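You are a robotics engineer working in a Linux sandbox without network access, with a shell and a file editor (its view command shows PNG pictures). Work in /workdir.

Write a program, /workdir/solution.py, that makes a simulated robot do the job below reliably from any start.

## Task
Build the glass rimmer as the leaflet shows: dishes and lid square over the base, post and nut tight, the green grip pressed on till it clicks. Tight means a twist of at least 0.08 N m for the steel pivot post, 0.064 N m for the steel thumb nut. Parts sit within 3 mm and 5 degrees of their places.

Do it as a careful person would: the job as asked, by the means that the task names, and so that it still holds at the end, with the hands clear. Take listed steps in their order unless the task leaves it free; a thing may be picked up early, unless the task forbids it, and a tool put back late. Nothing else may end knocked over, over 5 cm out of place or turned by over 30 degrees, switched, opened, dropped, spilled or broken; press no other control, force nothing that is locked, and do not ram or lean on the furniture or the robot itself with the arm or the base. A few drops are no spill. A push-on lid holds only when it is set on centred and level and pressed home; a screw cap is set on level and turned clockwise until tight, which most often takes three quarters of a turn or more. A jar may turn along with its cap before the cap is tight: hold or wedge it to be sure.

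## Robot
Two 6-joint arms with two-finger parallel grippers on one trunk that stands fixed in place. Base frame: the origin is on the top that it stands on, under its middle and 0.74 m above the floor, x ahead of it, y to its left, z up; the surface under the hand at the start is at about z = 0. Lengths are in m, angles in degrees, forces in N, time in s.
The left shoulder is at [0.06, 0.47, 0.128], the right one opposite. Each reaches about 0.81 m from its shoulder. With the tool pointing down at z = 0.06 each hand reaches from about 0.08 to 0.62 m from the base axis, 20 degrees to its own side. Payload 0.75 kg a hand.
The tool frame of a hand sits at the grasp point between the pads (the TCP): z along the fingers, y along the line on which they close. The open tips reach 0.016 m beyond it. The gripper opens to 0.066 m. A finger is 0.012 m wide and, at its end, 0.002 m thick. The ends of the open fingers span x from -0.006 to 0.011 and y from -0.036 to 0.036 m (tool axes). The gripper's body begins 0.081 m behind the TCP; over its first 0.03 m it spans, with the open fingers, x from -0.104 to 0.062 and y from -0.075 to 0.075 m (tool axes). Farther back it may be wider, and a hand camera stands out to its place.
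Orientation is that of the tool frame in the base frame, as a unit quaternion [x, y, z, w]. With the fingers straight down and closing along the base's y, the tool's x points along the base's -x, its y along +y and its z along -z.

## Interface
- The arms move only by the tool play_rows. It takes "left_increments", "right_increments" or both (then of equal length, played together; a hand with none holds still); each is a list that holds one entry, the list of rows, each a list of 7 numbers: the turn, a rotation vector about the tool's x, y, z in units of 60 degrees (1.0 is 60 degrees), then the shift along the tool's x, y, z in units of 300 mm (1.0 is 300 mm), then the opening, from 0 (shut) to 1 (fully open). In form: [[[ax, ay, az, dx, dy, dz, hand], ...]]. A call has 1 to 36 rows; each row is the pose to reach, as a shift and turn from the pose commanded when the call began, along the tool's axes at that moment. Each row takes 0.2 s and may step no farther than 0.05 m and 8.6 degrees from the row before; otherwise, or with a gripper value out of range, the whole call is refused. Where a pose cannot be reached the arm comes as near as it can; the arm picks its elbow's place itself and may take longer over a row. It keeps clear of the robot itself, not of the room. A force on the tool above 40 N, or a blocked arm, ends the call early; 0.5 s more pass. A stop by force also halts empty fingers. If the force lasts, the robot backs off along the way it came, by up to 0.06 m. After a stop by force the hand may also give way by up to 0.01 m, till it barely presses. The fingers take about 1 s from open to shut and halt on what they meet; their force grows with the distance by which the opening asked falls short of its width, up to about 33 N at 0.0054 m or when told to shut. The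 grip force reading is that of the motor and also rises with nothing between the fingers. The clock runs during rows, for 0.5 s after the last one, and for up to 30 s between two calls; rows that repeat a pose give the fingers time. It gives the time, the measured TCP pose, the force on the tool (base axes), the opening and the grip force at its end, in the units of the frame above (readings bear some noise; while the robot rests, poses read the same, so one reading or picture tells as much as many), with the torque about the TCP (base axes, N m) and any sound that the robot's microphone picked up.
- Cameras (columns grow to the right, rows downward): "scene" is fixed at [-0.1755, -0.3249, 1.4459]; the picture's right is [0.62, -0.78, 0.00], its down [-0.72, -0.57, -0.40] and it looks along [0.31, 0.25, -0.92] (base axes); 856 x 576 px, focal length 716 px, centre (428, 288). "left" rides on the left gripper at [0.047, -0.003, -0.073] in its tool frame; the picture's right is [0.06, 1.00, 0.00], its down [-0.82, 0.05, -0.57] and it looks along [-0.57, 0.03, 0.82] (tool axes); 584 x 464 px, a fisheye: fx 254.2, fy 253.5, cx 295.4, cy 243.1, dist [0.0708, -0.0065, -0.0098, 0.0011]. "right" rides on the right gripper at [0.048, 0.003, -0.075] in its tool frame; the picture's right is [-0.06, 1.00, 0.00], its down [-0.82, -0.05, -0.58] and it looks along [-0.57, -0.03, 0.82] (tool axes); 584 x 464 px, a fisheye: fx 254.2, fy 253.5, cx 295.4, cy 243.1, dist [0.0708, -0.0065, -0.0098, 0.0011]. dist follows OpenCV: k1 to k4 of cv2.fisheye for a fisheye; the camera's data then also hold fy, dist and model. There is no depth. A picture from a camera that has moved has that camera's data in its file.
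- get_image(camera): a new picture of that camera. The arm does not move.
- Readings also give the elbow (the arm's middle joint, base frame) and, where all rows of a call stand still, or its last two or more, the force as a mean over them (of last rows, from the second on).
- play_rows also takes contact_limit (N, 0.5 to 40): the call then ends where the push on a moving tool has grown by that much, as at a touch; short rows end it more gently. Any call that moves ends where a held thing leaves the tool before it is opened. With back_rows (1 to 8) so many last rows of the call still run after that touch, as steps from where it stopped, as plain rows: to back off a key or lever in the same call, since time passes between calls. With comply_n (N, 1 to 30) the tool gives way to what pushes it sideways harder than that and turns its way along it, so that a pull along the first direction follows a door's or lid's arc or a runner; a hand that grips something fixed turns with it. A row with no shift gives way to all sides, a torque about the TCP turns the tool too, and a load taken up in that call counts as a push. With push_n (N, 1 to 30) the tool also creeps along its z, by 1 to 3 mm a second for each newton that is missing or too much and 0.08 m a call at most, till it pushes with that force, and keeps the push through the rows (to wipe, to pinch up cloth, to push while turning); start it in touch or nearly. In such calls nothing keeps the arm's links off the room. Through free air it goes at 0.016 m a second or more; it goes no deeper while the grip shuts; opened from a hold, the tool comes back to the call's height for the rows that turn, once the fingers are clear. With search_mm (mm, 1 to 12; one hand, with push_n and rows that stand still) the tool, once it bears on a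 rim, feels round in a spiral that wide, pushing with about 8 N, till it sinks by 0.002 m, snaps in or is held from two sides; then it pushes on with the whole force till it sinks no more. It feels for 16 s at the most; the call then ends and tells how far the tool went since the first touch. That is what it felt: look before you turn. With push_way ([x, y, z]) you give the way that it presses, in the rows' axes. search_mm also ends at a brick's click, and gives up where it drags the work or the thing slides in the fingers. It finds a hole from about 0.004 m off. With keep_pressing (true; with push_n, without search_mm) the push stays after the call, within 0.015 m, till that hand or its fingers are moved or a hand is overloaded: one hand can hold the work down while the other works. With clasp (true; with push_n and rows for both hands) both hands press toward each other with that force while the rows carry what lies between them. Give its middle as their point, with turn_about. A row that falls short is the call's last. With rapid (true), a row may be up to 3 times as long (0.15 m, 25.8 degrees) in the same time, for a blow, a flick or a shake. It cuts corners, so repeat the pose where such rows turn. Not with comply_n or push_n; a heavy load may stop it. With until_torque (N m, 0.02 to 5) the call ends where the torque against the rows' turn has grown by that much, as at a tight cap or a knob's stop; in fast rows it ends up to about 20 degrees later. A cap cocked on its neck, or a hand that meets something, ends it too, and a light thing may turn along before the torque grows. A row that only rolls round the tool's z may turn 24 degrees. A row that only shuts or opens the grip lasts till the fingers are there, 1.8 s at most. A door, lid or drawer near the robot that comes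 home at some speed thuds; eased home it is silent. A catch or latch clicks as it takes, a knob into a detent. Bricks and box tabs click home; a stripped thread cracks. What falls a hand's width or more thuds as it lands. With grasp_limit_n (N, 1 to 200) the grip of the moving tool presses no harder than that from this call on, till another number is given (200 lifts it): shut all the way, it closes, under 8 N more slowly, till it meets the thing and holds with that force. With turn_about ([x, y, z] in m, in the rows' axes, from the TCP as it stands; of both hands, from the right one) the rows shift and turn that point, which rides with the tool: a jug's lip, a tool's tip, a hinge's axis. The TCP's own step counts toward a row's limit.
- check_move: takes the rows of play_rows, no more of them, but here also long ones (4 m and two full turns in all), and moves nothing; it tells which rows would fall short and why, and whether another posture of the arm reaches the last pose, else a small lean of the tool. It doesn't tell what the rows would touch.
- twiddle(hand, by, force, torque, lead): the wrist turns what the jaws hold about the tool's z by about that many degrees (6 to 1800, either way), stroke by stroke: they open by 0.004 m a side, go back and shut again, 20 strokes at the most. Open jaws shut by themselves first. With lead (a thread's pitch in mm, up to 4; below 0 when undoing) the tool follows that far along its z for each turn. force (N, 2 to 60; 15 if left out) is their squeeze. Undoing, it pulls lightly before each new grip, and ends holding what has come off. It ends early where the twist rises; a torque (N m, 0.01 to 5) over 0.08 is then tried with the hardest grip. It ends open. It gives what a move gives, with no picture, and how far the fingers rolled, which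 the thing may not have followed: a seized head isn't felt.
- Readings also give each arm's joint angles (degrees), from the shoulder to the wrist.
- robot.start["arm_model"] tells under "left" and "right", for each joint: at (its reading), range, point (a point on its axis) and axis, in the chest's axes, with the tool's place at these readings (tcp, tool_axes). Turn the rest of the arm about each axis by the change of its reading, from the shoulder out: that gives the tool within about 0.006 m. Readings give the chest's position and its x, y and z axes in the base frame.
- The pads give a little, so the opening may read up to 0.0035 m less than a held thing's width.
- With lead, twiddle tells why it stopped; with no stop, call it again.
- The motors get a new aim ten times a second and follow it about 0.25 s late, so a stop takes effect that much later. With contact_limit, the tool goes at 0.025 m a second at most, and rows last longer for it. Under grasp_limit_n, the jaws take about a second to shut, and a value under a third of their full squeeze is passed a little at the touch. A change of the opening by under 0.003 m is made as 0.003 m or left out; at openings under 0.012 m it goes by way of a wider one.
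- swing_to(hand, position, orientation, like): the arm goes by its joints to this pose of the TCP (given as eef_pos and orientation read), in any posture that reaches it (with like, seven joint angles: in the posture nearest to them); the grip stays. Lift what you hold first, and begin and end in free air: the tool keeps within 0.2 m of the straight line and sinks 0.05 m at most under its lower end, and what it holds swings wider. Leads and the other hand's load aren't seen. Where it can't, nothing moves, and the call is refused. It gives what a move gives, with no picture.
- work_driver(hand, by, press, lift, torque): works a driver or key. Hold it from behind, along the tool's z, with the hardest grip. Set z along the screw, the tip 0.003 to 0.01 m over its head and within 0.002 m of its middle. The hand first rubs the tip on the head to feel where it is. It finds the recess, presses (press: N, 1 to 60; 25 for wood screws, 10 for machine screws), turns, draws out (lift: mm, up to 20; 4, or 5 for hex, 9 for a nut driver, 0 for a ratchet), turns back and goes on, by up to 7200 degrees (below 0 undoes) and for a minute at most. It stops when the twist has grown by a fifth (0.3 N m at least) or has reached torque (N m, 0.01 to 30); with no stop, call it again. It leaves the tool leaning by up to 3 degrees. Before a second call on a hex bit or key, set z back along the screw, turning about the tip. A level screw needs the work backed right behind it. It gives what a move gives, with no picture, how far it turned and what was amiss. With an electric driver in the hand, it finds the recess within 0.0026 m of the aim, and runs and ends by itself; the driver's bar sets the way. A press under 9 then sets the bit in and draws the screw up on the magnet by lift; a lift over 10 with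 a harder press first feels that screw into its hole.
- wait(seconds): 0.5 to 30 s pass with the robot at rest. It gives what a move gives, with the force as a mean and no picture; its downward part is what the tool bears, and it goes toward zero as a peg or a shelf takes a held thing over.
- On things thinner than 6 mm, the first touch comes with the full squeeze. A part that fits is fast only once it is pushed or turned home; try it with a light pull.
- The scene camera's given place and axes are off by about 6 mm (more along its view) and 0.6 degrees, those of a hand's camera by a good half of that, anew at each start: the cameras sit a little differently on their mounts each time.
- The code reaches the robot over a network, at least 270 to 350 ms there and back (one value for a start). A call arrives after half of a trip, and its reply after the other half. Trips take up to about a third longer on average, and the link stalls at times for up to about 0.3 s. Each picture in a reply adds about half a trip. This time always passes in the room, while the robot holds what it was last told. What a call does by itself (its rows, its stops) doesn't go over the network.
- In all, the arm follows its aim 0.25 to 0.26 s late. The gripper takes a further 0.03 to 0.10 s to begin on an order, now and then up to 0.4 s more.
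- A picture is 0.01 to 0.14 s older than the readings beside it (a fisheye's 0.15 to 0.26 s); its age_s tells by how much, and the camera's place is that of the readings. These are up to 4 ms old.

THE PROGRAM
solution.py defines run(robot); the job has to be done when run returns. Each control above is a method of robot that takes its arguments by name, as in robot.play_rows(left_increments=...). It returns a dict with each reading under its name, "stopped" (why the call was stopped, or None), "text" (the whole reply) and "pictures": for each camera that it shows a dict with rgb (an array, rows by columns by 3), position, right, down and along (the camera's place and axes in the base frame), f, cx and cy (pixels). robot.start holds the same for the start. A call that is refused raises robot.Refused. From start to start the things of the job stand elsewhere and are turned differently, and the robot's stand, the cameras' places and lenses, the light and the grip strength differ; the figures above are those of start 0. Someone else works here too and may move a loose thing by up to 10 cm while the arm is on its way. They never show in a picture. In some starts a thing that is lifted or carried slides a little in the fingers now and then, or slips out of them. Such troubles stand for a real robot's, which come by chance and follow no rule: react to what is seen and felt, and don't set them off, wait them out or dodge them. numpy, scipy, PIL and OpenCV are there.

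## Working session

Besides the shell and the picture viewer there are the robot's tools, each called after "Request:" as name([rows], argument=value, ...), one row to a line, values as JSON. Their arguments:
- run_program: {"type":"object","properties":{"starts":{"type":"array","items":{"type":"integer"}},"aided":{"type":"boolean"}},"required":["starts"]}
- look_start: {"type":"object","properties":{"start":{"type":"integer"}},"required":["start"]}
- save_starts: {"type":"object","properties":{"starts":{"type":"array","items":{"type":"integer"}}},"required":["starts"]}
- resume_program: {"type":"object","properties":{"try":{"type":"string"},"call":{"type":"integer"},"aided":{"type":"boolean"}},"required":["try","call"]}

Start 0 reads:
clock: 0.0
left_eef_pos: [0.2977, 0.1924, 0.2801]
left_orientation: [0.002, 1.0, 0.007, -0.006]
left_force: [0.4, 0.0, 0.1]
left_wrist_torque: [0.0, 0.03, -0.02]
left_grip_width: 0.0659
left_finger_force: 0.0
left_joint angles: [49.4, 2.8, 0.0, 76.7, 0.0, 101.7, 49.2]
left_elbow: [0.1082, 0.4139, 0.4249]
right_eef_pos: [0.2845, -0.0352, 0.2095]
right_orientation: [-0.004, 1.0, -0.011, -0.006]
right_force: [0.1, -0.8, -0.7]
right_wrist_torque: [0.0, 0.02, 0.03]
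right_grip_width: 0.0659
right_finger_force: 0.1
right_joint angles: [62.7, 29.1, 0.0, 51.7, 0.1, 100.6, 62.1]
right_elbow: [0.151, -0.2941, 0.3609]
chest position: [0.0, -0.0001, 0.128]
chest axes: [[1.0, -0.0004, 0.0], [0.0004, 1.0, 0.0], [0.0, 0.0, 1.0]]
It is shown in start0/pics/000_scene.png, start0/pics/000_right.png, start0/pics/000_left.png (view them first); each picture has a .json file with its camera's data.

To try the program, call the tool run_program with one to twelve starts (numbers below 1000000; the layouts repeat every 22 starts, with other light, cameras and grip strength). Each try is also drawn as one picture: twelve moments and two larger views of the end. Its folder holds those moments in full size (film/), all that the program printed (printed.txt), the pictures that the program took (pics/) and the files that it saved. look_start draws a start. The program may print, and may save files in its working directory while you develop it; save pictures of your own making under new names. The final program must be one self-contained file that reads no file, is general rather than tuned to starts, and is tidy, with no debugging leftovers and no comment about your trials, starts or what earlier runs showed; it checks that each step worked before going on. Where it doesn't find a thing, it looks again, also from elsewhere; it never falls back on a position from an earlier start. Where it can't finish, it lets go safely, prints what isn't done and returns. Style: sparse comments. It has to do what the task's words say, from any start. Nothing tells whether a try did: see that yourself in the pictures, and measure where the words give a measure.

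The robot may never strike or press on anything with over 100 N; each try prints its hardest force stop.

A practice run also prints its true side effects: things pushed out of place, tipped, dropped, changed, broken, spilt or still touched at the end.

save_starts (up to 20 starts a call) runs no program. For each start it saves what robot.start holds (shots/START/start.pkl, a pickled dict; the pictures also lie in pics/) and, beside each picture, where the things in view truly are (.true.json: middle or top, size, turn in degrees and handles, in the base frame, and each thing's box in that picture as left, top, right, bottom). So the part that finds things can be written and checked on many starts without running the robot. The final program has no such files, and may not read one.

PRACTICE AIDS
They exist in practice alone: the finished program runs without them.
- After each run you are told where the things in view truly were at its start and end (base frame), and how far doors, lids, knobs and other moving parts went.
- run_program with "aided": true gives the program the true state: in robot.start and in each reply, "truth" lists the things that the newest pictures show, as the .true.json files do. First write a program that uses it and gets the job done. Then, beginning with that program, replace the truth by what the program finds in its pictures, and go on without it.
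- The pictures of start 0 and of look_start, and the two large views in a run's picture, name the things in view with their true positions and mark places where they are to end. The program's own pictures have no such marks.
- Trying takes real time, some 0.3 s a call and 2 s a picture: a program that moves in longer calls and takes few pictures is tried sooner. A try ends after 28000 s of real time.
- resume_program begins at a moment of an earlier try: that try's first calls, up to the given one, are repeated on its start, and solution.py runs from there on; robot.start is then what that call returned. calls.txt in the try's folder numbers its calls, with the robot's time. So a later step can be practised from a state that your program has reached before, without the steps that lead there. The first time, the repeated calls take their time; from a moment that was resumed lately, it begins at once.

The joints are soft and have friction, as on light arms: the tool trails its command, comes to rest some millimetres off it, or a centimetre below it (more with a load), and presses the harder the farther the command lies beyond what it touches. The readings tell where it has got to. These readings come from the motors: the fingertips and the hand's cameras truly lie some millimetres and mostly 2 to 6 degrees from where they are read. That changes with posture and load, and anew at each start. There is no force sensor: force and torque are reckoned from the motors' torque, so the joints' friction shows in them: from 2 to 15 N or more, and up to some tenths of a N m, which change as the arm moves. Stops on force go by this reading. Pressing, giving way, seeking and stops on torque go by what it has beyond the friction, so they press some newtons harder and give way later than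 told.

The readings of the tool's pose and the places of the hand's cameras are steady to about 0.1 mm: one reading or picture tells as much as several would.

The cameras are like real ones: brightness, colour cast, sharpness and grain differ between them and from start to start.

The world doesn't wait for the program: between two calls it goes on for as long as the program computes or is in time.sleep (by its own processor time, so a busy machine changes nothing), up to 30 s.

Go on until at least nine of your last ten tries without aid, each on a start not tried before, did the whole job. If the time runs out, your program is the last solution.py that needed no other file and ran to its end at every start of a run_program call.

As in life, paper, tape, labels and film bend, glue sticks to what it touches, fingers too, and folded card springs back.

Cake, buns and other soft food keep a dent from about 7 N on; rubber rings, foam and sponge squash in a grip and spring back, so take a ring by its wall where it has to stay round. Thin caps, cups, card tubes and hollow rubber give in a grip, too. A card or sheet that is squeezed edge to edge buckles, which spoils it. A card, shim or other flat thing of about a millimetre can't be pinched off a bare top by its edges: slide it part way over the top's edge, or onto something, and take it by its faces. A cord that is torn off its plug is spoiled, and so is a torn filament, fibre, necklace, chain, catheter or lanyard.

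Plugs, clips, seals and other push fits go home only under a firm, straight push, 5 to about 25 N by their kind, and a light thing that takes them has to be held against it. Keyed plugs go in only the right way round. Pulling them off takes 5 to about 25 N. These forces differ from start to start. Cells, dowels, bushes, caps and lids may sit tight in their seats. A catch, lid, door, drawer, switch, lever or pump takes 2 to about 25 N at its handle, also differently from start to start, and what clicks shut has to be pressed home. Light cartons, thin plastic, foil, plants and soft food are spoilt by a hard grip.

```bash
cd /workdir; ls -laR . | head -50; cat start0/pics/*.json; nproc; python3 -V
```

```text
.:
total 16
drwxr-xr-x  4 agent agent 4096 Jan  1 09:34 .
drwxr-xr-x 22 root  root  4096 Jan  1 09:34 ..
drwxr-xr-x  2 agent agent 4096 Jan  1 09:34 pics
drwxr-xr-x  3 agent agent 4096 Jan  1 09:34 start0

./pics:
total 8
drwxr-xr-x 2 agent agent 4096 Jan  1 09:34 .
drwxr-xr-x 4 agent agent 4096 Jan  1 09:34 ..

./start0:
total 12
drwxr-xr-x 3 agent agent 4096 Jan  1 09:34 .
drwxr-xr-x 4 agent agent 4096 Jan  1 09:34 ..
drwxr-xr-x 2 agent agent 4096 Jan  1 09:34 pics

./start0/pics:
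total 1608
drwxr-xr-x 2 agent agent   4096 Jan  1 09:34 .
drwxr-xr-x 3 agent agent   4096 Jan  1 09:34 ..
-rw-r--r-- 1 agent agent    273 Jan  1  1970 000_left.json
-rw-r--r-- 1 agent agent 384290 Jan  1  1970 000_left.png
-rw-r--r-- 1 agent agent    278 Jan  1  1970 000_right.json
-rw-r--r-- 1 agent agent 420577 Jan  1  1970 000_right.png
-rw-r--r-- 1 agent agent    200 Jan  1  1970 000_scene.json
-rw-r--r-- 1 agent agent 816120 Jan  1  1970 000_scene.png
{"position": [0.2521, 0.1882, 0.3526], "right": [-0.055, 0.9983, 0.0167], "down": [0.8246, 0.0361, 0.5646], "along": [0.563, 0.0449, -0.8253], "f": 254.2, "cx": 295.4, "cy": 243.1, "fy": 253.5, "dist": [0.0708, -0.0065, -0.0098, 0.0011], "model": "fisheye", "age_s": 0.206}{"position": [0.2372, -0.0323, 0.2841], "right": [0.0518, 0.9985, -0.0198], "down": [0.8238, -0.0315, 0.5659], "along": [0.5645, -0.0455, -0.8242], "f": 254.2, "cx": 295.4, "cy": 243.1, "fy": 253.5, "dist": [0.0708, -0.0065, -0.0098, 0.0011], "model": "fisheye", "age_s": 0.192}{"position": [-0.1755, -0.3249, 1.4459], "right": [0.6247, -0.7808, 0.0], "down": [-0.7164, -0.5732, -0.3977], "along": [0.3106, 0.2485, -0.9175], "f": 715.9, "cx": 428.0, "cy": 288.0, "age_s": 0.047}2
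Python 3.13.15
```

View /workdir/start0/pics/000_scene.png

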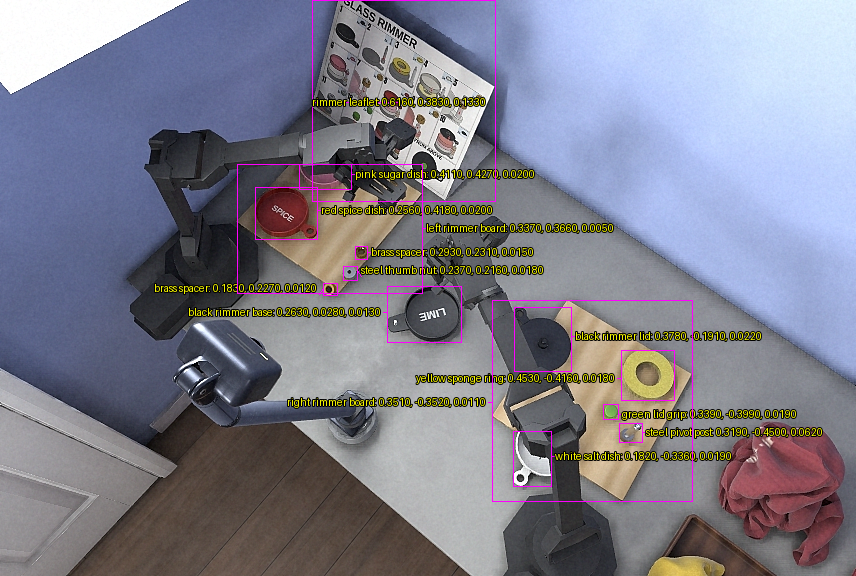

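View /workdir/start0/pics/000_right.png

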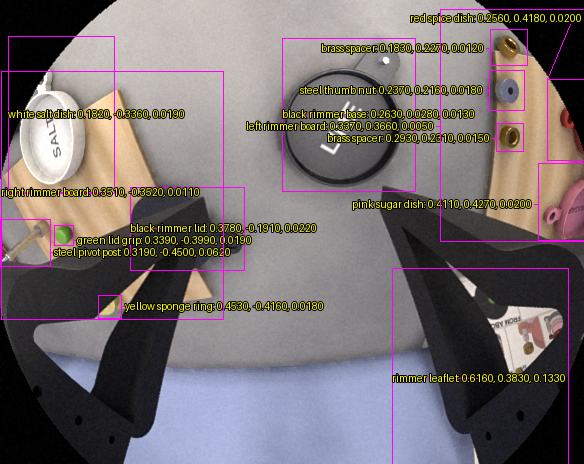

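View /workdir/start0/pics/000_left.png

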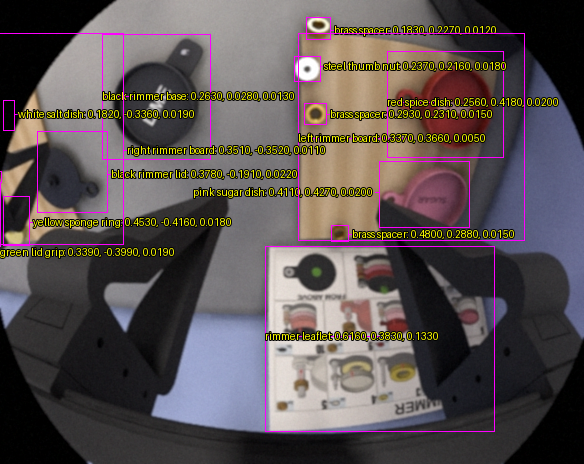

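Request:
save_starts(starts=[0,1,2,3,4,5,6,7,8,9,10,11,12,13,14,15,16,17,18,19])

```text
shots/0: start.pkl, pics/000_scene.true.json, pics/000_right.true.json, pics/000_left.true.json
shots/1: start.pkl, pics/000_scene.true.json, pics/000_right.true.json, pics/000_left.true.json
shots/2: start.pkl, pics/000_scene.true.json, pics/000_right.true.json, pics/000_left.true.json
shots/3: start.pkl, pics/000_scene.true.json, pics/000_right.true.json, pics/000_left.true.json
shots/4: start.pkl, pics/000_scene.true.json, pics/000_right.true.json, pics/000_left.true.json
shots/5: start.pkl, pics/000_scene.true.json, pics/000_right.true.json, pics/000_left.true.json
shots/6: start.pkl, pics/000_scene.true.json, pics/000_right.true.json, pics/000_left.true.json
shots/7: start.pkl, pics/000_scene.true.json, pics/000_right.true.json, pics/000_left.true.json
shots/8: start.pkl, pics/000_scene.true.json, pics/000_right.true.json, pics/000_left.true.json
shots/9: start.pkl, pics/000_scene.true.json, pics/000_right.true.json, pics/000_left.true.json
shots/10: start.pkl, pics/000_scene.true.json, pics/000_right.true.json, pics/000_left.true.json
shots/11: start.pkl, pics/000_scene.true.json, pics/000_right.true.json, pics/000_left.true.json
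shots/12: start.pkl, pics/000_scene.true.json, pics/000_right.true.json, pics/000_left.true.json
shots/13: start.pkl, pics/000_scene.true.json, pics/000_right.true.json, pics/000_left.true.json
shots/14: start.pkl, pics/000_scene.true.json, pics/000_right.true.json, pics/000_left.true.json
shots/15: start.pkl, pics/000_scene.true.json, pics/000_right.true.json, pics/000_left.true.json
shots/16: start.pkl, pics/000_scene.true.json, pics/000_right.true.json, pics/000_left.true.json
shots/17: start.pkl, pics/000_scene.true.json, pics/000_right.true.json, pics/000_left.true.json
shots/18: start.pkl, pics/000_scene.true.json, pics/000_right.true.json, pics/000_left.true.json
shots/19: start.pkl, pics/000_scene.true.json, pics/000_right.true.json, pics/000_left.true.json
```

Request:
look_start(start=1)

```text
clock: 0.0
left_eef_pos: [0.297, 0.1942, 0.3055]
left_orientation: [0.002, 1.0, 0.007, -0.006]
left_force: [-0.5, -0.4, -0.7]
left_wrist_torque: [-0.02, 0.03, -0.01]
left_grip_width: 0.066
left_finger_force: 0.1
left_joint angles: [49.4, 3.7, 0.0, 70.5, 0.0, 106.9, 49.2]
left_elbow: [0.1111, 0.4101, 0.424]
right_eef_pos: [0.3949, -0.4689, 0.2023]
right_orientation: [0.0, 1.0, -0.002, -0.009]
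right_force: [-0.4, -0.4, -0.2]
right_wrist_torque: [0.03, 0.07, 0.03]
right_grip_width: 0.066
right_finger_force: 0.1
right_joint angles: [0.3, -3.7, 0.0, 99.3, -0.2, 85.4, 0.3]
right_elbow: [0.1, -0.47, 0.4311]
chest position: [-0.0, -0.0002, 0.128]
chest axes: [[1.0, 0.0, 0.0], [0.0, 1.0, 0.0], [0.0, 0.0, 1.0]]
pictures: runs/002_start1/pics/000_scene.png, runs/002_start1/pics/000_right.png, runs/002_start1/pics/000_left.png
```

```bash
cd /workdir; cat shots/0/pics/000_scene.true.json; echo; ls shots/0/pics; python3 -c "
import pickle
d=pickle.load(open('shots/0/start.pkl','rb'))
for k,v in d.items():
    if k=='pictures':
        for c,p in v.items(): print(c,{a:(b if a!='rgb' else b.shape) for a,b in p.items()})
    else: print(k,':',v)
"
```

```text
{"time_s": 0.0, "things": [{"name": "black rimmer base", "centre": [0.263, 0.028, 0.013], "size": [0.159, 0.12, 0.026], "yaw": 144.0, "tilt": 0, "foot_top_z": [0.0, 0.026], "box": [387, 286, 461, 342]}, {"name": "yellow sponge ring", "centre": [0.453, -0.416, 0.018], "size": [0.104, 0.104, 0.017], "yaw": -59.0, "tilt": 0, "foot_top_z": [0.009, 0.026], "box": [621, 350, 674, 400]}, {"name": "white salt dish", "centre": [0.182, -0.336, 0.019], "size": [0.156, 0.12, 0.022], "yaw": 179.0, "tilt": 6, "foot_top_z": [-0.001, 0.038], "box": [513, 431, 551, 486]}, {"name": "brass spacer", "centre": [0.48, 0.288, 0.015], "size": [0.026, 0.026, 0.012], "yaw": -90.0, "tilt": 0, "foot_top_z": [0.009, 0.021]}, {"name": "pink sugar dish", "centre": [0.411, 0.427, 0.02], "size": [0.156, 0.12, 0.022], "yaw": -87.0, "tilt": 0, "foot_top_z": [0.009, 0.031], "box": [299, 164, 351, 189]}, {"name": "brass spacer", "centre": [0.293, 0.231, 0.015], "size": [0.026, 0.026, 0.012], "yaw": -86.0, "tilt": 0, "foot_top_z": [0.009, 0.021], "box":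 [355, 246, 367, 259]}, {"name": "red spice dish", "centre": [0.256, 0.418, 0.02], "size": [0.156, 0.12, 0.022], "yaw": -87.0, "tilt": 0, "foot_top_z": [0.009, 0.031], "box": [255, 187, 317, 239]}, {"name": "brass spacer", "centre": [0.183, 0.227, 0.012], "size": [0.026, 0.026, 0.012], "yaw": -14.0, "tilt": 34, "foot_top_z": [-0.002, 0.026], "box": [323, 283, 337, 295]}, {"name": "black rimmer lid", "centre": [0.378, -0.191, 0.022], "size": [0.156, 0.12, 0.026], "yaw": 72.0, "tilt": 0, "foot_top_z": [0.009, 0.035], "box": [514, 307, 571, 371]}, {"name": "steel pivot post", "centre": [0.319, -0.45, 0.062], "size": [0.024, 0.024, 0.107], "yaw": -175.0, "tilt": 0, "foot_top_z": [0.009, 0.116], "box": [619, 423, 642, 442]}, {"name": "steel thumb nut", "centre": [0.237, 0.216, 0.018], "size": [0.03, 0.03, 0.017], "yaw": 139.0, "tilt": 0, "foot_top_z": [0.009, 0.026], "box": [343, 266, 357, 280]}, {"name": "green lid grip", "centre": [0.339, -0.399, 0.019], "size": [0.028, 0.028, 0.02], "yaw": -161.0, "tilt": 0, "foot_top_z": [0.009, 0.03], "box": [603, 404, 618, 419]}, {"name": "left rimmer board", "centre": [0.337, 0.366, 0.005], "size": [0.3, 0.31, 0.009], "yaw": -87.0, "tilt": 0, "foot_top_z": [0.0, 0.009], "box": [237, 164, 422, 293]}, {"name": "right rimmer board", "centre": [0.351, -0.352, 0.011], "size": [0.3, 0.31, 0.021], "yaw": -85.0, "tilt": 0, "foot_top_z": [0.0, 0.021], "box": [492, 300, 692, 501]}, {"name": "rimmer leaflet", "centre": [0.616, 0.383, 0.133], "size": [0.42, 0.193, 0.265], "yaw": -90.0, "tilt": 0, "foot_top_z": [0.0, 0.265], "box": [312, 0, 495, 201]}]}
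000_left.json
000_left.png
000_left.true.json
000_right.json
000_right.png
000_right.true.json
000_scene.json
000_scene.png
000_scene.true.json
stopped : None
text : clock: 0.0
left_eef_pos: [0.2977, 0.1924, 0.2801]
left_orientation: [0.002, 1.0, 0.007, -0.006]
left_force: [0.4, 0.0, 0.1]
left_wrist_torque: [0.0, 0.03, -0.02]
left_grip_width: 0.0659
left_finger_force: 0.0
left_joint angles: [49.4, 2.8, 0.0, 76.7, 0.0, 101.7, 49.2]
left_elbow: [0.1082, 0.4139, 0.4249]
right_eef_pos: [0.2845, -0.0352, 0.2095]
right_orientation: [-0.004, 1.0, -0.011, -0.006]
right_force: [0.1, -0.8, -0.7]
right_wrist_torque: [0.0, 0.02, 0.03]
right_grip_width: 0.0659
right_finger_force: 0.1
right_joint angles: [62.7, 29.1, 0.0, 51.7, 0.1, 100.6, 62.1]
right_elbow: [0.151, -0.2941, 0.3609]
chest position: [0.0, -0.0001, 0.128]
chest axes: [[1.0, -0.0004, 0.0], [0.0004, 1.0, 0.0], [0.0, 0.0, 1.0]]
clock : 0.0
left_eef_pos : [0.2977, 0.1924, 0.2801]
left_orientation : [0.002, 1.0, 0.007, -0.006]
left_force : [0.4, 0.0, 0.1]
left_wrist_torque : [0.0, 0.03, -0.02]
left_grip_width : 0.0659
left_finger_force : 0.0
left_joint angles : [49.4, 2.8, 0.0, 76.7, 0.0, 101.7, 49.2]
left_elbow : [0.1082, 0.4139, 0.4249]
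right_eef_pos : [0.2845, -0.0352, 0.2095]
right_orientation : [-0.004, 1.0, -0.011, -0.006]
right_force : [0.1, -0.8, -0.7]
right_wrist_torque : [0.0, 0.02, 0.03]
right_grip_width : 0.0659
right_finger_force : 0.1
right_joint angles : [62.7, 29.1, 0.0, 51.7, 0.1, 100.6, 62.1]
right_elbow : [0.151, -0.2941, 0.3609]
chest position : [0.0, -0.0001, 0.128]
chest axes : [[1.0, -0.0004, 0.0], [0.0004, 1.0, 0.0], [0.0, 0.0, 1.0]]
scene {'position': array([-0.1755, -0.3249,  1.4459]), 'right': array([ 0.6247, -0.7808,  0.    ]), 'down': array([-0.7164, -0.5732, -0.3977]), 'along': array([ 0.3106,  0.2485, -0.9175]), 'f': 715.9, 'cx': 428.0, 'cy': 288.0, 'age_s': 0.047, 'rgb': (576, 856, 3)}
right {'position': array([ 0.2372, -0.0323,  0.2841]), 'right': array([ 0.0518,  0.9985, -0.0198]), 'down': array([ 0.8238, -0.0315,  0.5659]), 'along': array([ 0.5645, -0.0455, -0.8242]), 'f': 254.2, 'cx': 295.4, 'cy': 243.1, 'fy': 253.5, 'dist': array([ 0.0708, -0.0065, -0.0098,  0.0011]), 'model': 'fisheye', 'age_s': 0.192, 'rgb': (464, 584, 3)}
left {'position': array([0.2521, 0.1882, 0.3526]), 'right': array([-0.055 ,  0.9983,  0.0167]), 'down': array([0.8246, 0.0361, 0.5646]), 'along': array([ 0.563 ,  0.0449, -0.8253]), 'f': 254.2, 'cx': 295.4, 'cy': 243.1, 'fy': 253.5, 'dist': array([ 0.0708, -0.0065, -0.0098,  0.0011]), 'model': 'fisheye', 'age_s': 0.206, 'rgb': (464, 584, 3)}
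arm_model : {'left': {'at': [49.41, 2.83, 0.0, 76.65, 0.05, 101.68, 49.17], 'range': [[-175.0, 175.0], [-104.0, 70.0], [0.0, 0.0], [2.0, 178.0], [-175.0, 175.0], [-105.0, 126.0], [-175.0, 175.0]], 'point': [[0.06, 0.47, -0.048], [0.06, 0.47, 0.0], [0.06, 0.47, 0.0], [0.1083, 0.4136, 0.2967], [0.2363, 0.2643, 0.3333], [0.3002, 0.1896, 0.3515], [0.2988, 0.1912, 0.2468]], 'axis': [[0.0, 0.0, -1.0], [0.7594, 0.6507, 0.0], [0.0, 0.0, 0.0], [0.7594, 0.6507, 0.0], [-0.6397, 0.7466, -0.1826], [0.7595, 0.6505, -0.0008], [0.0138, -0.0149, 0.9998]], 'slides': [False, False, False, False, False, False, False], 'tcp': [0.2976, 0.1926, 0.1518], 'tool_axes': [[-0.9999, 0.0034, 0.013], [0.0036, 0.9999, 0.0148], [-0.013, 0.0149, -0.9998]]}, 'right': {'at': [62.68, 29.12, 0.0, 51.66, 0.1, 100.58, 62.14], 'range': [[-175.0, 175.0], [-104.0, 70.0], [0.0, 0.0], [2.0, 178.0], [-175.0, 175.0], [-105.0, 126.0], [-175.0, 175.0]], 'point': [[0.06, -0.47, -0.048], [0.06, -0.47, 0.0], [0.06, -0.47, 0.0], [0.1509, -0.2941, 0.2332], [0.2415, -0.1187, 0.2652], [0.2868, -0.031, 0.2813], [0.2855, -0.0331, 0.1765]], 'axis': [[0.0, 0.0, 1.0], [-0.8884, 0.459, 0.0], [0.0, 0.0, 0.0], [-0.8884, 0.459, 0.0], [0.4531, 0.8769, 0.1604], [-0.8885, 0.4588, 0.0017], [-0.0124, -0.0202, -0.9997]], 'slides': [False, False, False, False, False, False, False], 'tcp': [0.2844, -0.0351, 0.0816], 'tool_axes': [[-0.9999, -0.0087, 0.0118], [-0.0089, 0.9998, -0.0201], [-0.0116, -0.0202, -0.9997]]}}
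```

View /workdir/runs/002_start1/pics/000_scene.png

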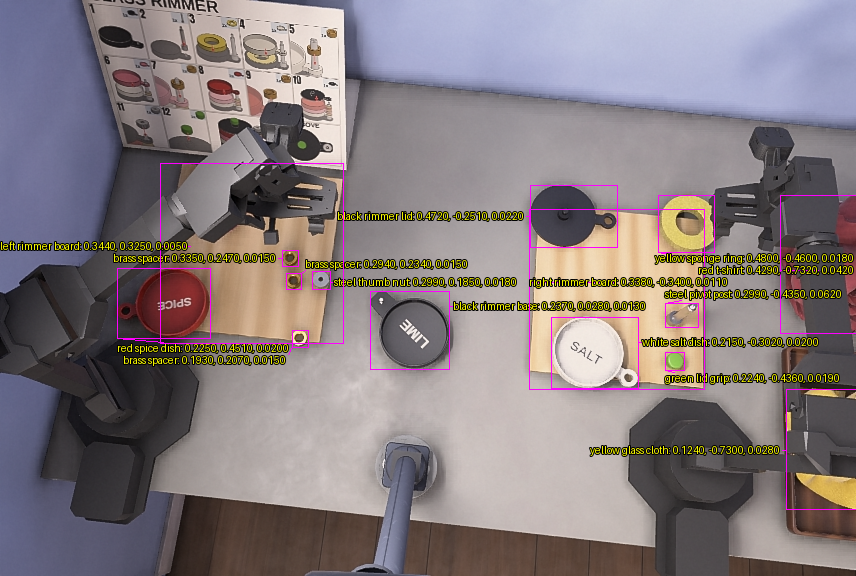

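Request:
save_starts(starts=[20,21,22,23,24,25,26,27,28,29,30,31,32,33,34,35,36,37,38,39])

```text
shots/20: start.pkl, pics/000_scene.true.json, pics/000_right.true.json, pics/000_left.true.json
shots/21: start.pkl, pics/000_scene.true.json, pics/000_right.true.json, pics/000_left.true.json
shots/22: start.pkl, pics/000_scene.true.json, pics/000_right.true.json, pics/000_left.true.json
shots/23: start.pkl, pics/000_scene.true.json, pics/000_right.true.json, pics/000_left.true.json
shots/24: start.pkl, pics/000_scene.true.json, pics/000_right.true.json, pics/000_left.true.json
shots/25: start.pkl, pics/000_scene.true.json, pics/000_right.true.json, pics/000_left.true.json
shots/26: start.pkl, pics/000_scene.true.json, pics/000_right.true.json, pics/000_left.true.json
shots/27: start.pkl, pics/000_scene.true.json, pics/000_right.true.json, pics/000_left.true.json
shots/28: start.pkl, pics/000_scene.true.json, pics/000_right.true.json, pics/000_left.true.json
shots/29: start.pkl, pics/000_scene.true.json, pics/000_right.true.json, pics/000_left.true.json
shots/30: start.pkl, pics/000_scene.true.json, pics/000_right.true.json, pics/000_left.true.json
shots/31: start.pkl, pics/000_scene.true.json, pics/000_right.true.json, pics/000_left.true.json
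shots/32: start.pkl, pics/000_scene.true.json, pics/000_right.true.json, pics/000_left.true.json
shots/33: start.pkl, pics/000_scene.true.json, pics/000_right.true.json, pics/000_left.true.json
shots/34: start.pkl, pics/000_scene.true.json, pics/000_right.true.json, pics/000_left.true.json
shots/35: start.pkl, pics/000_scene.true.json, pics/000_right.true.json, pics/000_left.true.json
shots/36: start.pkl, pics/000_scene.true.json, pics/000_right.true.json, pics/000_left.true.json
shots/37: start.pkl, pics/000_scene.true.json, pics/000_right.true.json, pics/000_left.true.json
shots/38: start.pkl, pics/000_scene.true.json, pics/000_right.true.json, pics/000_left.true.json
shots/39: start.pkl, pics/000_scene.true.json, pics/000_right.true.json, pics/000_left.true.json
```

```bash
cd /workdir; mkdir -p tmp; python3 -c "
from PIL import Image
for g in range(2):
    W=Image.new('RGB',(856*2,576*3))
    for i in range(6):
        W.paste(Image.open(f'shots/{g*6+i}/pics/000_scene.png'),((i%2)*856,(i//2)*576))
    W.save(f'tmp/m{g}.png')
"
python3 -c "
import json,pickle
for s in range(20):
    th={}
    t=json.load(open(f'shots/{s}/pics/000_scene.true.json'))
    d=pickle.load(open(f'shots/{s}/start.pkl','rb'))
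    print('---',s,d['pictures']['scene']['position'],d['pictures']['scene']['f'],d['left_eef_pos'],d['right_eef_pos'],d['chest position'])
    for x in t['things']:
        print('   ',x['name'],x['centre'],x['size'],x['yaw'],x['tilt'],x['foot_top_z'])
" > tmp/truth.txt; head -120 tmp/truth.txt
```

```text
--- 0 [-0.1755 -0.3249  1.4459] 715.9 [0.2977, 0.1924, 0.2801] [0.2845, -0.0352, 0.2095] [0.0, -0.0001, 0.128]
    black rimmer base [0.263, 0.028, 0.013] [0.159, 0.12, 0.026] 144.0 0 [0.0, 0.026]
    yellow sponge ring [0.453, -0.416, 0.018] [0.104, 0.104, 0.017] -59.0 0 [0.009, 0.026]
    white salt dish [0.182, -0.336, 0.019] [0.156, 0.12, 0.022] 179.0 6 [-0.001, 0.038]
    brass spacer [0.48, 0.288, 0.015] [0.026, 0.026, 0.012] -90.0 0 [0.009, 0.021]
    pink sugar dish [0.411, 0.427, 0.02] [0.156, 0.12, 0.022] -87.0 0 [0.009, 0.031]
    brass spacer [0.293, 0.231, 0.015] [0.026, 0.026, 0.012] -86.0 0 [0.009, 0.021]
    red spice dish [0.256, 0.418, 0.02] [0.156, 0.12, 0.022] -87.0 0 [0.009, 0.031]
    brass spacer [0.183, 0.227, 0.012] [0.026, 0.026, 0.012] -14.0 34 [-0.002, 0.026]
    black rimmer lid [0.378, -0.191, 0.022] [0.156, 0.12, 0.026] 72.0 0 [0.009, 0.035]
    steel pivot post [0.319, -0.45, 0.062] [0.024, 0.024, 0.107] -175.0 0 [0.009, 0.116]
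    steel thumb nut [0.237, 0.216, 0.018] [0.03, 0.03, 0.017] 139.0 0 [0.009, 0.026]
    green lid grip [0.339, -0.399, 0.019] [0.028, 0.028, 0.02] -161.0 0 [0.009, 0.03]
    left rimmer board [0.337, 0.366, 0.005] [0.3, 0.31, 0.009] -87.0 0 [0.0, 0.009]
    right rimmer board [0.351, -0.352, 0.011] [0.3, 0.31, 0.021] -85.0 0 [0.0, 0.021]
    rimmer leaflet [0.616, 0.383, 0.133] [0.42, 0.193, 0.265] -90.0 0 [0.0, 0.265]
--- 1 [-0.0185 -0.0186  1.1898] 690.7 [0.297, 0.1942, 0.3055] [0.3949, -0.4689, 0.2023] [-0.0, -0.0002, 0.128]
    black rimmer base [0.237, 0.028, 0.013] [0.159, 0.12, 0.026] 51.0 0 [0.0, 0.026]
    yellow sponge ring [0.48, -0.46, 0.018] [0.104, 0.104, 0.017] 131.0 0 [0.009, 0.026]
    white salt dish [0.215, -0.302, 0.02] [0.156, 0.12, 0.022] -116.0 0 [0.009, 0.031]
    brass spacer [0.294, 0.234, 0.015] [0.026, 0.026, 0.012] -99.0 0 [0.009, 0.021]
    pink sugar dish [0.421, 0.382, 0.02] [0.156, 0.12, 0.022] -89.0 0 [0.009, 0.031]
    brass spacer [0.335, 0.247, 0.015] [0.026, 0.026, 0.012] -176.0 0 [0.009, 0.021]
    red spice dish [0.225, 0.451, 0.02] [0.156, 0.12, 0.022] 106.0 0 [0.009, 0.031]
    brass spacer [0.193, 0.207, 0.015] [0.026, 0.026, 0.012] -9.0 0 [0.009, 0.021]
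    black rimmer lid [0.472, -0.251, 0.022] [0.156, 0.12, 0.026] -91.0 0 [0.009, 0.035]
    steel pivot post [0.299, -0.435, 0.062] [0.024, 0.024, 0.107] -180.0 0 [0.009, 0.116]
    steel thumb nut [0.299, 0.185, 0.018] [0.03, 0.03, 0.017] -99.0 0 [0.009, 0.026]
    green lid grip [0.224, -0.436, 0.019] [0.028, 0.028, 0.02] -180.0 0 [0.009, 0.03]
    right rimmer board [0.338, -0.34, 0.011] [0.3, 0.31, 0.021] -90.0 0 [0.0, 0.021]Traceback (most recent call last):
  File "<string>", line 9, in <module>
    print('   ',x['name'],x['centre'],x['size'],x['yaw'],x['tilt'],x['foot_top_z'])
                                      ~^^^^^^^^
KeyError: 'size'
```

```bash
cd /workdir; python3 -c "
import json,pickle
for s in range(40):
    th={}
    t=json.load(open(f'shots/{s}/pics/000_scene.true.json'))
    d=pickle.load(open(f'shots/{s}/start.pkl','rb'))
    print('---',s,d['pictures']['scene']['position'],d['pictures']['scene']['f'],d['left_eef_pos'],d['right_eef_pos'],d['arm_model']['left']['point'][0],d['arm_model']['right']['point'][0])
    for x in t['things']:
        print('   ',x['name'],x.get('centre'),x.get('size'),x.get('yaw'),x.get('tilt'),x.get('foot_top_z'))
" > tmp/truth.txt; grep -e '---' tmp/truth.txt; for n in 'rimmer base' 'pivot post' ; do grep "$n" tmp/truth.txt; done
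```

```text
--- 0 [-0.1755 -0.3249  1.4459] 715.9 [0.2977, 0.1924, 0.2801] [0.2845, -0.0352, 0.2095] [0.06, 0.47, -0.048] [0.06, -0.47, -0.048]
--- 1 [-0.0185 -0.0186  1.1898] 690.7 [0.297, 0.1942, 0.3055] [0.3949, -0.4689, 0.2023] [0.06, 0.47, -0.048] [0.06, -0.47, -0.048]
--- 2 [-0.1996 -0.7367  0.727 ] 714.9 [0.2984, 0.1894, 0.2518] [0.3452, -0.0629, 0.2098] [0.06, 0.47, -0.048] [0.06, -0.47, -0.048]
--- 3 [-0.2004 -0.6727  0.7885] 672.7 [0.308, 0.1749, 0.267] [0.3276, -0.1272, 0.2114] [0.06, 0.47, -0.048] [0.06, -0.47, -0.048]
--- 4 [0.0309 0.0705 1.1942] 628.5 [0.3222, 0.2678, 0.2685] [0.2864, -0.0303, 0.2626] [0.06, 0.47, -0.048] [0.06, -0.47, -0.048]
--- 5 [-0.2587 -0.6865  0.7902] 763.0 [0.3471, 0.2342, 0.2583] [0.3403, -0.0871, 0.2102] [0.06, 0.47, -0.048] [0.06, -0.47, -0.048]
--- 6 [-0.1436 -0.1316  1.4919] 791.3 [0.3393, 0.2452, 0.2648] [0.3375, -0.0987, 0.2101] [0.06, 0.47, -0.048] [0.06, -0.47, -0.048]
--- 7 [-0.0311 -0.2782  1.1391] 506.0 [0.3364, 0.2485, 0.2729] [0.3453, -0.063, 0.21] [0.06, 0.47, -0.048] [0.06, -0.47, -0.048]
--- 8 [-0.5042 -0.7185  0.3526] 683.7 [0.3022, 0.1841, 0.2497] [0.338, -0.098, 0.2105] [0.06, 0.47, -0.048] [0.06, -0.47, -0.048]
--- 9 [0.0094 0.0302 1.1569] 641.8 [0.2972, 0.1936, 0.3031] [0.3443, -0.0692, 0.2096] [0.06, 0.47, -0.048] [0.06, -0.47, -0.048]
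--- 10 [-0.1287  0.0453  1.4829] 791.3 [0.3031, 0.183, 0.2589] [0.3289, -0.1274, 0.2106] [0.06, 0.47, -0.048] [0.06, -0.47, -0.048]
--- 11 [-0.376  -0.8427  0.3556] 755.0 [0.3757, 0.1815, 0.2107] [0.3269, -0.1311, 0.2398] [0.06, 0.47, -0.048] [0.06, -0.47, -0.048]
--- 12 [-0.3462 -0.5956  1.2934] 791.3 [0.3086, 0.1728, 0.2368] [0.2739, -0.0889, 0.2562] [0.06, 0.47, -0.048] [0.06, -0.47, -0.048]
--- 13 [0.0193 0.0225 1.1891] 681.5 [0.3254, 0.2631, 0.2748] [0.2792, -0.0685, 0.2713] [0.06, 0.47, -0.048] [0.06, -0.47, -0.048]
--- 14 [-0.0533  0.1361  1.1637] 624.6 [0.346, 0.2348, 0.2122] [0.3943, -0.4688, 0.2075] [0.06, 0.47, -0.048] [0.06, -0.47, -0.048]
--- 15 [-0.3757 -0.6949  0.5164] 738.5 [0.3667, 0.2794, 0.2572] [0.3475, -0.0549, 0.2097] [0.06, 0.47, -0.048] [0.06, -0.47, -0.048]
--- 16 [-0.0148  0.0746  1.1916] 646.3 [0.3059, 0.1775, 0.2819] [0.2788, -0.0674, 0.2457] [0.06, 0.47, -0.048] [0.06, -0.47, -0.048]
--- 17 [-0.2406 -0.0687  1.46  ] 791.3 [0.3484, 0.2308, 0.2124] [0.3943, -0.4684, 0.2053] [0.06, 0.47, -0.048] [0.06, -0.47, -0.048]
--- 18 [-0.2145 -0.2071  1.4538] 791.3 [0.3008, 0.1875, 0.2641] [0.3361, -0.1028, 0.211] [0.06, 0.47, -0.048] [0.06, -0.47, -0.048]
--- 19 [ 0.0099 -0.1622  1.1737] 547.3 [0.366, 0.2003, 0.2112] [0.3418, -0.0814, 0.2103] [0.06, 0.47, -0.048] [0.06, -0.47, -0.048]
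--- 20 [-0.0082 -0.0673  1.1732] 657.8 [0.3498, 0.2289, 0.2353] [0.2796, -0.0711, 0.2597] [0.06, 0.47, -0.048] [0.06, -0.47, -0.048]
--- 21 [-0.0723 -0.221   1.1672] 552.7 [0.3012, 0.1853, 0.2619] [0.3383, -0.0937, 0.2108] [0.06, 0.47, -0.048] [0.06, -0.47, -0.048]
--- 22 [-0.2326 -0.2201  1.4491] 791.3 [0.3036, 0.1819, 0.2833] [0.3463, -0.0579, 0.2097] [0.06, 0.47, -0.048] [0.06, -0.47, -0.048]
--- 23 [-0.0871  0.0068  0.6501] 408.9 [0.3595, 0.2132, 0.2118] [0.3948, -0.4685, 0.2049] [0.06, 0.47, -0.048] [0.06, -0.47, -0.048]
--- 24 [-0.5738 -0.9326  0.749 ] 791.3 [0.3653, 0.2017, 0.2115] [0.338, -0.0941, 0.2109] [0.06, 0.47, -0.048] [0.06, -0.47, -0.048]
--- 25 [0.02   0.0164 1.1867] 665.5 [0.4266, 0.2987, 0.2116] [0.2763, -0.0789, 0.2611] [0.06, 0.47, -0.048] [0.06, -0.47, -0.048]
--- 26 [-0.9029 -1.1722  0.8403] 791.3 [0.4102, 0.3142, 0.2116] [0.286, -0.0194, 0.2091] [0.06, 0.47, -0.048] [0.06, -0.47, -0.048]
--- 27 [-0.1232  0.0459  1.5315] 791.3 [0.3072, 0.1765, 0.2909] [0.277, -0.0767, 0.2542] [0.06, 0.47, -0.048] [0.06, -0.47, -0.048]
--- 28 [-0.0103  0.0068  1.1758] 637.9 [0.2963, 0.1948, 0.306] [0.2804, -0.0634, 0.2702] [0.06, 0.47, -0.048] [0.06, -0.47, -0.048]
--- 29 [-0.1838 -0.1186  1.4962] 791.3 [0.2956, 0.195, 0.3036] [0.3442, -0.0685, 0.21] [0.06, 0.47, -0.048] [0.06, -0.47, -0.048]
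--- 30 [-0.2116 -0.228   1.493 ] 791.3 [0.312, 0.1664, 0.2513] [0.3367, -0.1039, 0.2328] [0.06, 0.47, -0.048] [0.06, -0.47, -0.048]
--- 31 [-0.1787 -0.0908  1.4578] 791.3 [0.3391, 0.2449, 0.2128] [0.3388, -0.0923, 0.2101] [0.06, 0.47, -0.048] [0.06, -0.47, -0.048]
--- 32 [-0.0904 -0.0038  0.6466] 443.3 [0.3632, 0.2061, 0.2116] [0.3381, -0.1012, 0.2395] [0.06, 0.47, -0.048] [0.06, -0.47, -0.048]
--- 33 [-0.1965 -0.3421  1.4791] 731.9 [0.3165, 0.158, 0.2524] [0.3409, -0.0849, 0.2099] [0.06, 0.47, -0.048] [0.06, -0.47, -0.048]
--- 34 [-0.2014 -0.2485  1.4804] 791.3 [0.3116, 0.1666, 0.2387] [0.2802, -0.0622, 0.2539] [0.06, 0.47, -0.048] [0.06, -0.47, -0.048]
--- 35 [-0.154   0.0327  1.5024] 791.3 [0.2994, 0.1884, 0.2496] [0.2839, -0.0433, 0.2397] [0.06, 0.47, -0.048] [0.06, -0.47, -0.048]
--- 36 [-0.1084  0.1521  1.1415] 630.9 [0.3453, 0.2367, 0.2538] [0.3954, -0.4691, 0.2492] [0.06, 0.47, -0.048] [0.06, -0.47, -0.048]
--- 37 [-0.1361 -0.1356  1.488 ] 791.3 [0.3172, 0.2736, 0.3087] [0.3464, -0.0598, 0.2098] [0.06, 0.47, -0.048] [0.06, -0.47, -0.048]
--- 38 [-0.2209 -0.1208  1.4885] 791.3 [0.3166, 0.1566, 0.2567] [0.3449, -0.0662, 0.2096] [0.06, 0.47, -0.048] [0.06, -0.47, -0.048]
--- 39 [0.0346 0.0575 1.1813] 633.3 [0.3489, 0.2312, 0.2489] [0.3952, -0.4685, 0.2417] [0.06, 0.47, -0.048] [0.06, -0.47, -0.048]
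    black rimmer base [0.263, 0.028, 0.013] [0.159, 0.12, 0.026] 144.0 0 [0.0, 0.026]
    black rimmer base [0.237, 0.028, 0.013] [0.159, 0.12, 0.026] 51.0 0 [0.0, 0.026]
    black rimmer base [0.256, 0.028, 0.013] [0.159, 0.12, 0.026] -145.0 0 [0.0, 0.026]
    black rimmer base [0.266, 0.019, 0.013] [0.159, 0.12, 0.026] -103.0 0 [0.0, 0.026]
    black rimmer base [0.227, 0.005, 0.013] [0.159, 0.12, 0.026] -7.0 0 [0.0, 0.026]
    black rimmer base [0.207, 0.002, 0.013] [0.159, 0.12, 0.026] 35.0 0 [0.0, 0.026]
    black rimmer base [0.208, -0.01, 0.013] [0.159, 0.12, 0.026] -30.0 0 [0.0, 0.026]
    black rimmer base [0.281, 0.005, 0.013] [0.159, 0.12, 0.026] 83.0 0 [0.0, 0.026]
    black rimmer base [0.224, -0.002, 0.013] [0.159, 0.12, 0.026] 2.0 0 [0.0, 0.026]
    black rimmer base [0.315, 0.041, 0.013] [0.159, 0.12, 0.026] -100.0 0 [0.0, 0.026]
    black rimmer base [0.285, -0.008, 0.013] [0.159, 0.12, 0.026] -63.0 0 [0.0, 0.026]
    black rimmer base [0.216, -0.021, 0.013] [0.159, 0.12, 0.026] 55.0 0 [0.0, 0.026]
    black rimmer base [0.247, 0.029, 0.013] [0.159, 0.12, 0.026] 126.0 0 [0.0, 0.026]
    black rimmer base [0.264, 0.031, 0.013] [0.159, 0.12, 0.026] -106.0 0 [0.0, 0.026]
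    black rimmer base [0.213, -0.023, 0.013] [0.159, 0.12, 0.026] 116.0 0 [0.0, 0.026]
    black rimmer base [0.281, 0.081, 0.013] [0.159, 0.12, 0.026] -162.0 0 [0.0, 0.026]
    black rimmer base [0.212, -0.027, 0.013] [0.159, 0.12, 0.026] -49.0 0 [0.0, 0.026]
    black rimmer base [0.251, -0.021, 0.013] [0.159, 0.12, 0.026] -148.0 0 [0.0, 0.026]
    black rimmer base [0.251, -0.001, 0.013] [0.159, 0.12, 0.026] 24.0 0 [0.0, 0.026]
    black rimmer base [0.232, 0.031, 0.013] [0.159, 0.12, 0.026] 161.0 0 [0.0, 0.026]
    black rimmer base [0.246, -0.039, 0.013] [0.159, 0.12, 0.026] -40.0 0 [0.0, 0.026]
    black rimmer base [0.221, 0.043, 0.013] [0.159, 0.12, 0.026] 164.0 0 [0.0, 0.026]
    black rimmer base [0.263, 0.028, 0.013] [0.159, 0.12, 0.026] 144.0 0 [0.0, 0.026]
    black rimmer base [0.237, 0.028, 0.013] [0.159, 0.12, 0.026] 51.0 0 [0.0, 0.026]
    black rimmer base [0.256, 0.028, 0.013] [0.159, 0.12, 0.026] -145.0 0 [0.0, 0.026]
    black rimmer base [0.266, 0.019, 0.013] [0.159, 0.12, 0.026] -103.0 0 [0.0, 0.026]
    black rimmer base [0.227, 0.005, 0.013] [0.159, 0.12, 0.026] -7.0 0 [0.0, 0.026]
    black rimmer base [0.207, 0.002, 0.013] [0.159, 0.12, 0.026] 35.0 0 [0.0, 0.026]
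    black rimmer base [0.208, -0.01, 0.013] [0.159, 0.12, 0.026] -30.0 0 [0.0, 0.026]
    black rimmer base [0.281, 0.005, 0.013] [0.159, 0.12, 0.026] 83.0 0 [0.0, 0.026]
    black rimmer base [0.224, -0.002, 0.013] [0.159, 0.12, 0.026] 2.0 0 [0.0, 0.026]
    black rimmer base [0.315, 0.041, 0.013] [0.159, 0.12, 0.026] -100.0 0 [0.0, 0.026]
    black rimmer base [0.285, -0.008, 0.013] [0.159, 0.12, 0.026] -63.0 0 [0.0, 0.026]
    black rimmer base [0.216, -0.021, 0.013] [0.159, 0.12, 0.026] 55.0 0 [0.0, 0.026]
    black rimmer base [0.247, 0.029, 0.013] [0.159, 0.12, 0.026] 126.0 0 [0.0, 0.026]
    black rimmer base [0.264, 0.031, 0.013] [0.159, 0.12, 0.026] -106.0 0 [0.0, 0.026]
    black rimmer base [0.213, -0.023, 0.013] [0.159, 0.12, 0.026] 116.0 0 [0.0, 0.026]
    black rimmer base [0.281, 0.081, 0.013] [0.159, 0.12, 0.026] -162.0 0 [0.0, 0.026]
    black rimmer base [0.212, -0.027, 0.013] [0.159, 0.12, 0.026] -49.0 0 [0.0, 0.026]
    black rimmer base [0.251, -0.021, 0.013] [0.159, 0.12, 0.026] -148.0 0 [0.0, 0.026]
    steel pivot post [0.319, -0.45, 0.062] [0.024, 0.024, 0.107] -175.0 0 [0.009, 0.116]
    steel pivot post [0.299, -0.435, 0.062] [0.024, 0.024, 0.107] -180.0 0 [0.009, 0.116]
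    steel pivot post [0.297, -0.444, 0.062] [0.024, 0.024, 0.107] 177.0 0 [0.009, 0.116]
    steel pivot post [0.312, -0.443, 0.062] [0.024, 0.024, 0.107] -177.0 0 [0.009, 0.116]
    steel pivot post [0.293, -0.448, 0.062] [0.024, 0.024, 0.107] -178.0 0 [0.009, 0.116]
    steel pivot post [0.327, -0.423, 0.062] [0.024, 0.024, 0.107] 174.0 0 [0.009, 0.116]
    steel pivot post [0.301, -0.47, 0.062] [0.024, 0.024, 0.107] 176.0 0 [0.009, 0.116]
    steel pivot post [0.326, -0.444, 0.062] [0.024, 0.024, 0.107] 176.0 0 [0.009, 0.116]
    steel pivot post [0.31, -0.463, 0.062] [0.024, 0.024, 0.107] -175.0 0 [0.009, 0.116]
    steel pivot post [0.306, -0.442, 0.062] [0.024, 0.024, 0.107] 179.0 0 [0.009, 0.116]
    steel pivot post [0.323, -0.422, 0.062] [0.024, 0.024, 0.107] -179.0 0 [0.009, 0.116]
    steel pivot post [0.316, -0.46, 0.062] [0.024, 0.024, 0.107] 173.0 0 [0.009, 0.116]
    steel pivot post [0.315, -0.447, 0.062] [0.024, 0.024, 0.107] -179.0 0 [0.009, 0.116]
    steel pivot post [0.307, -0.433, 0.062] [0.024, 0.024, 0.107] -177.0 0 [0.009, 0.116]
    steel pivot post [0.312, -0.43, 0.062] [0.024, 0.024, 0.107] 177.0 0 [0.009, 0.116]
    steel pivot post [0.315, -0.423, 0.062] [0.024, 0.024, 0.107] -172.0 0 [0.009, 0.116]
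    steel pivot post [0.322, -0.45, 0.062] [0.024, 0.024, 0.107] -176.0 0 [0.009, 0.116]
    steel pivot post [0.306, -0.446, 0.062] [0.024, 0.024, 0.107] 179.0 0 [0.009, 0.116]
    steel pivot post [0.309, -0.427, 0.062] [0.024, 0.024, 0.107] 176.0 0 [0.009, 0.116]
    steel pivot post [0.318, -0.463, 0.062] [0.024, 0.024, 0.107] -174.0 0 [0.009, 0.116]
    steel pivot post [0.315, -0.45, 0.062] [0.024, 0.024, 0.107] -179.0 0 [0.009, 0.116]
    steel pivot post [0.295, -0.439, 0.062] [0.024, 0.024, 0.107] 178.0 0 [0.009, 0.116]
    steel pivot post [0.319, -0.45, 0.062] [0.024, 0.024, 0.107] -175.0 0 [0.009, 0.116]
    steel pivot post [0.299, -0.435, 0.062] [0.024, 0.024, 0.107] -180.0 0 [0.009, 0.116]
    steel pivot post [0.297, -0.444, 0.062] [0.024, 0.024, 0.107] 177.0 0 [0.009, 0.116]
    steel pivot post [0.312, -0.443, 0.062] [0.024, 0.024, 0.107] -177.0 0 [0.009, 0.116]
    steel pivot post [0.293, -0.448, 0.062] [0.024, 0.024, 0.107] -178.0 0 [0.009, 0.116]
    steel pivot post [0.327, -0.423, 0.062] [0.024, 0.024, 0.107] 174.0 0 [0.009, 0.116]
    steel pivot post [0.301, -0.47, 0.062] [0.024, 0.024, 0.107] 176.0 0 [0.009, 0.116]
    steel pivot post [0.326, -0.444, 0.062] [0.024, 0.024, 0.107] 176.0 0 [0.009, 0.116]
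    steel pivot post [0.31, -0.463, 0.062] [0.024, 0.024, 0.107] -175.0 0 [0.009, 0.116]
    steel pivot post [0.306, -0.442, 0.062] [0.024, 0.024, 0.107] 179.0 0 [0.009, 0.116]
    steel pivot post [0.323, -0.422, 0.062] [0.024, 0.024, 0.107] -179.0 0 [0.009, 0.116]
    steel pivot post [0.316, -0.46, 0.062] [0.024, 0.024, 0.107] 173.0 0 [0.009, 0.116]
    steel pivot post [0.316, -0.447, 0.062] [0.024, 0.024, 0.107] -178.0 0 [0.009, 0.116]
    steel pivot post [0.307, -0.433, 0.062] [0.024, 0.024, 0.107] -177.0 0 [0.009, 0.116]
    steel pivot post [0.312, -0.43, 0.062] [0.024, 0.024, 0.107] 177.0 0 [0.009, 0.116]
    steel pivot post [0.315, -0.423, 0.062] [0.024, 0.024, 0.107] -172.0 0 [0.009, 0.116]
    steel pivot post [0.322, -0.45, 0.062] [0.024, 0.024, 0.107] -176.0 0 [0.009, 0.116]
    steel pivot post [0.306, -0.446, 0.062] [0.024, 0.024, 0.107] 179.0 0 [0.009, 0.116]
```

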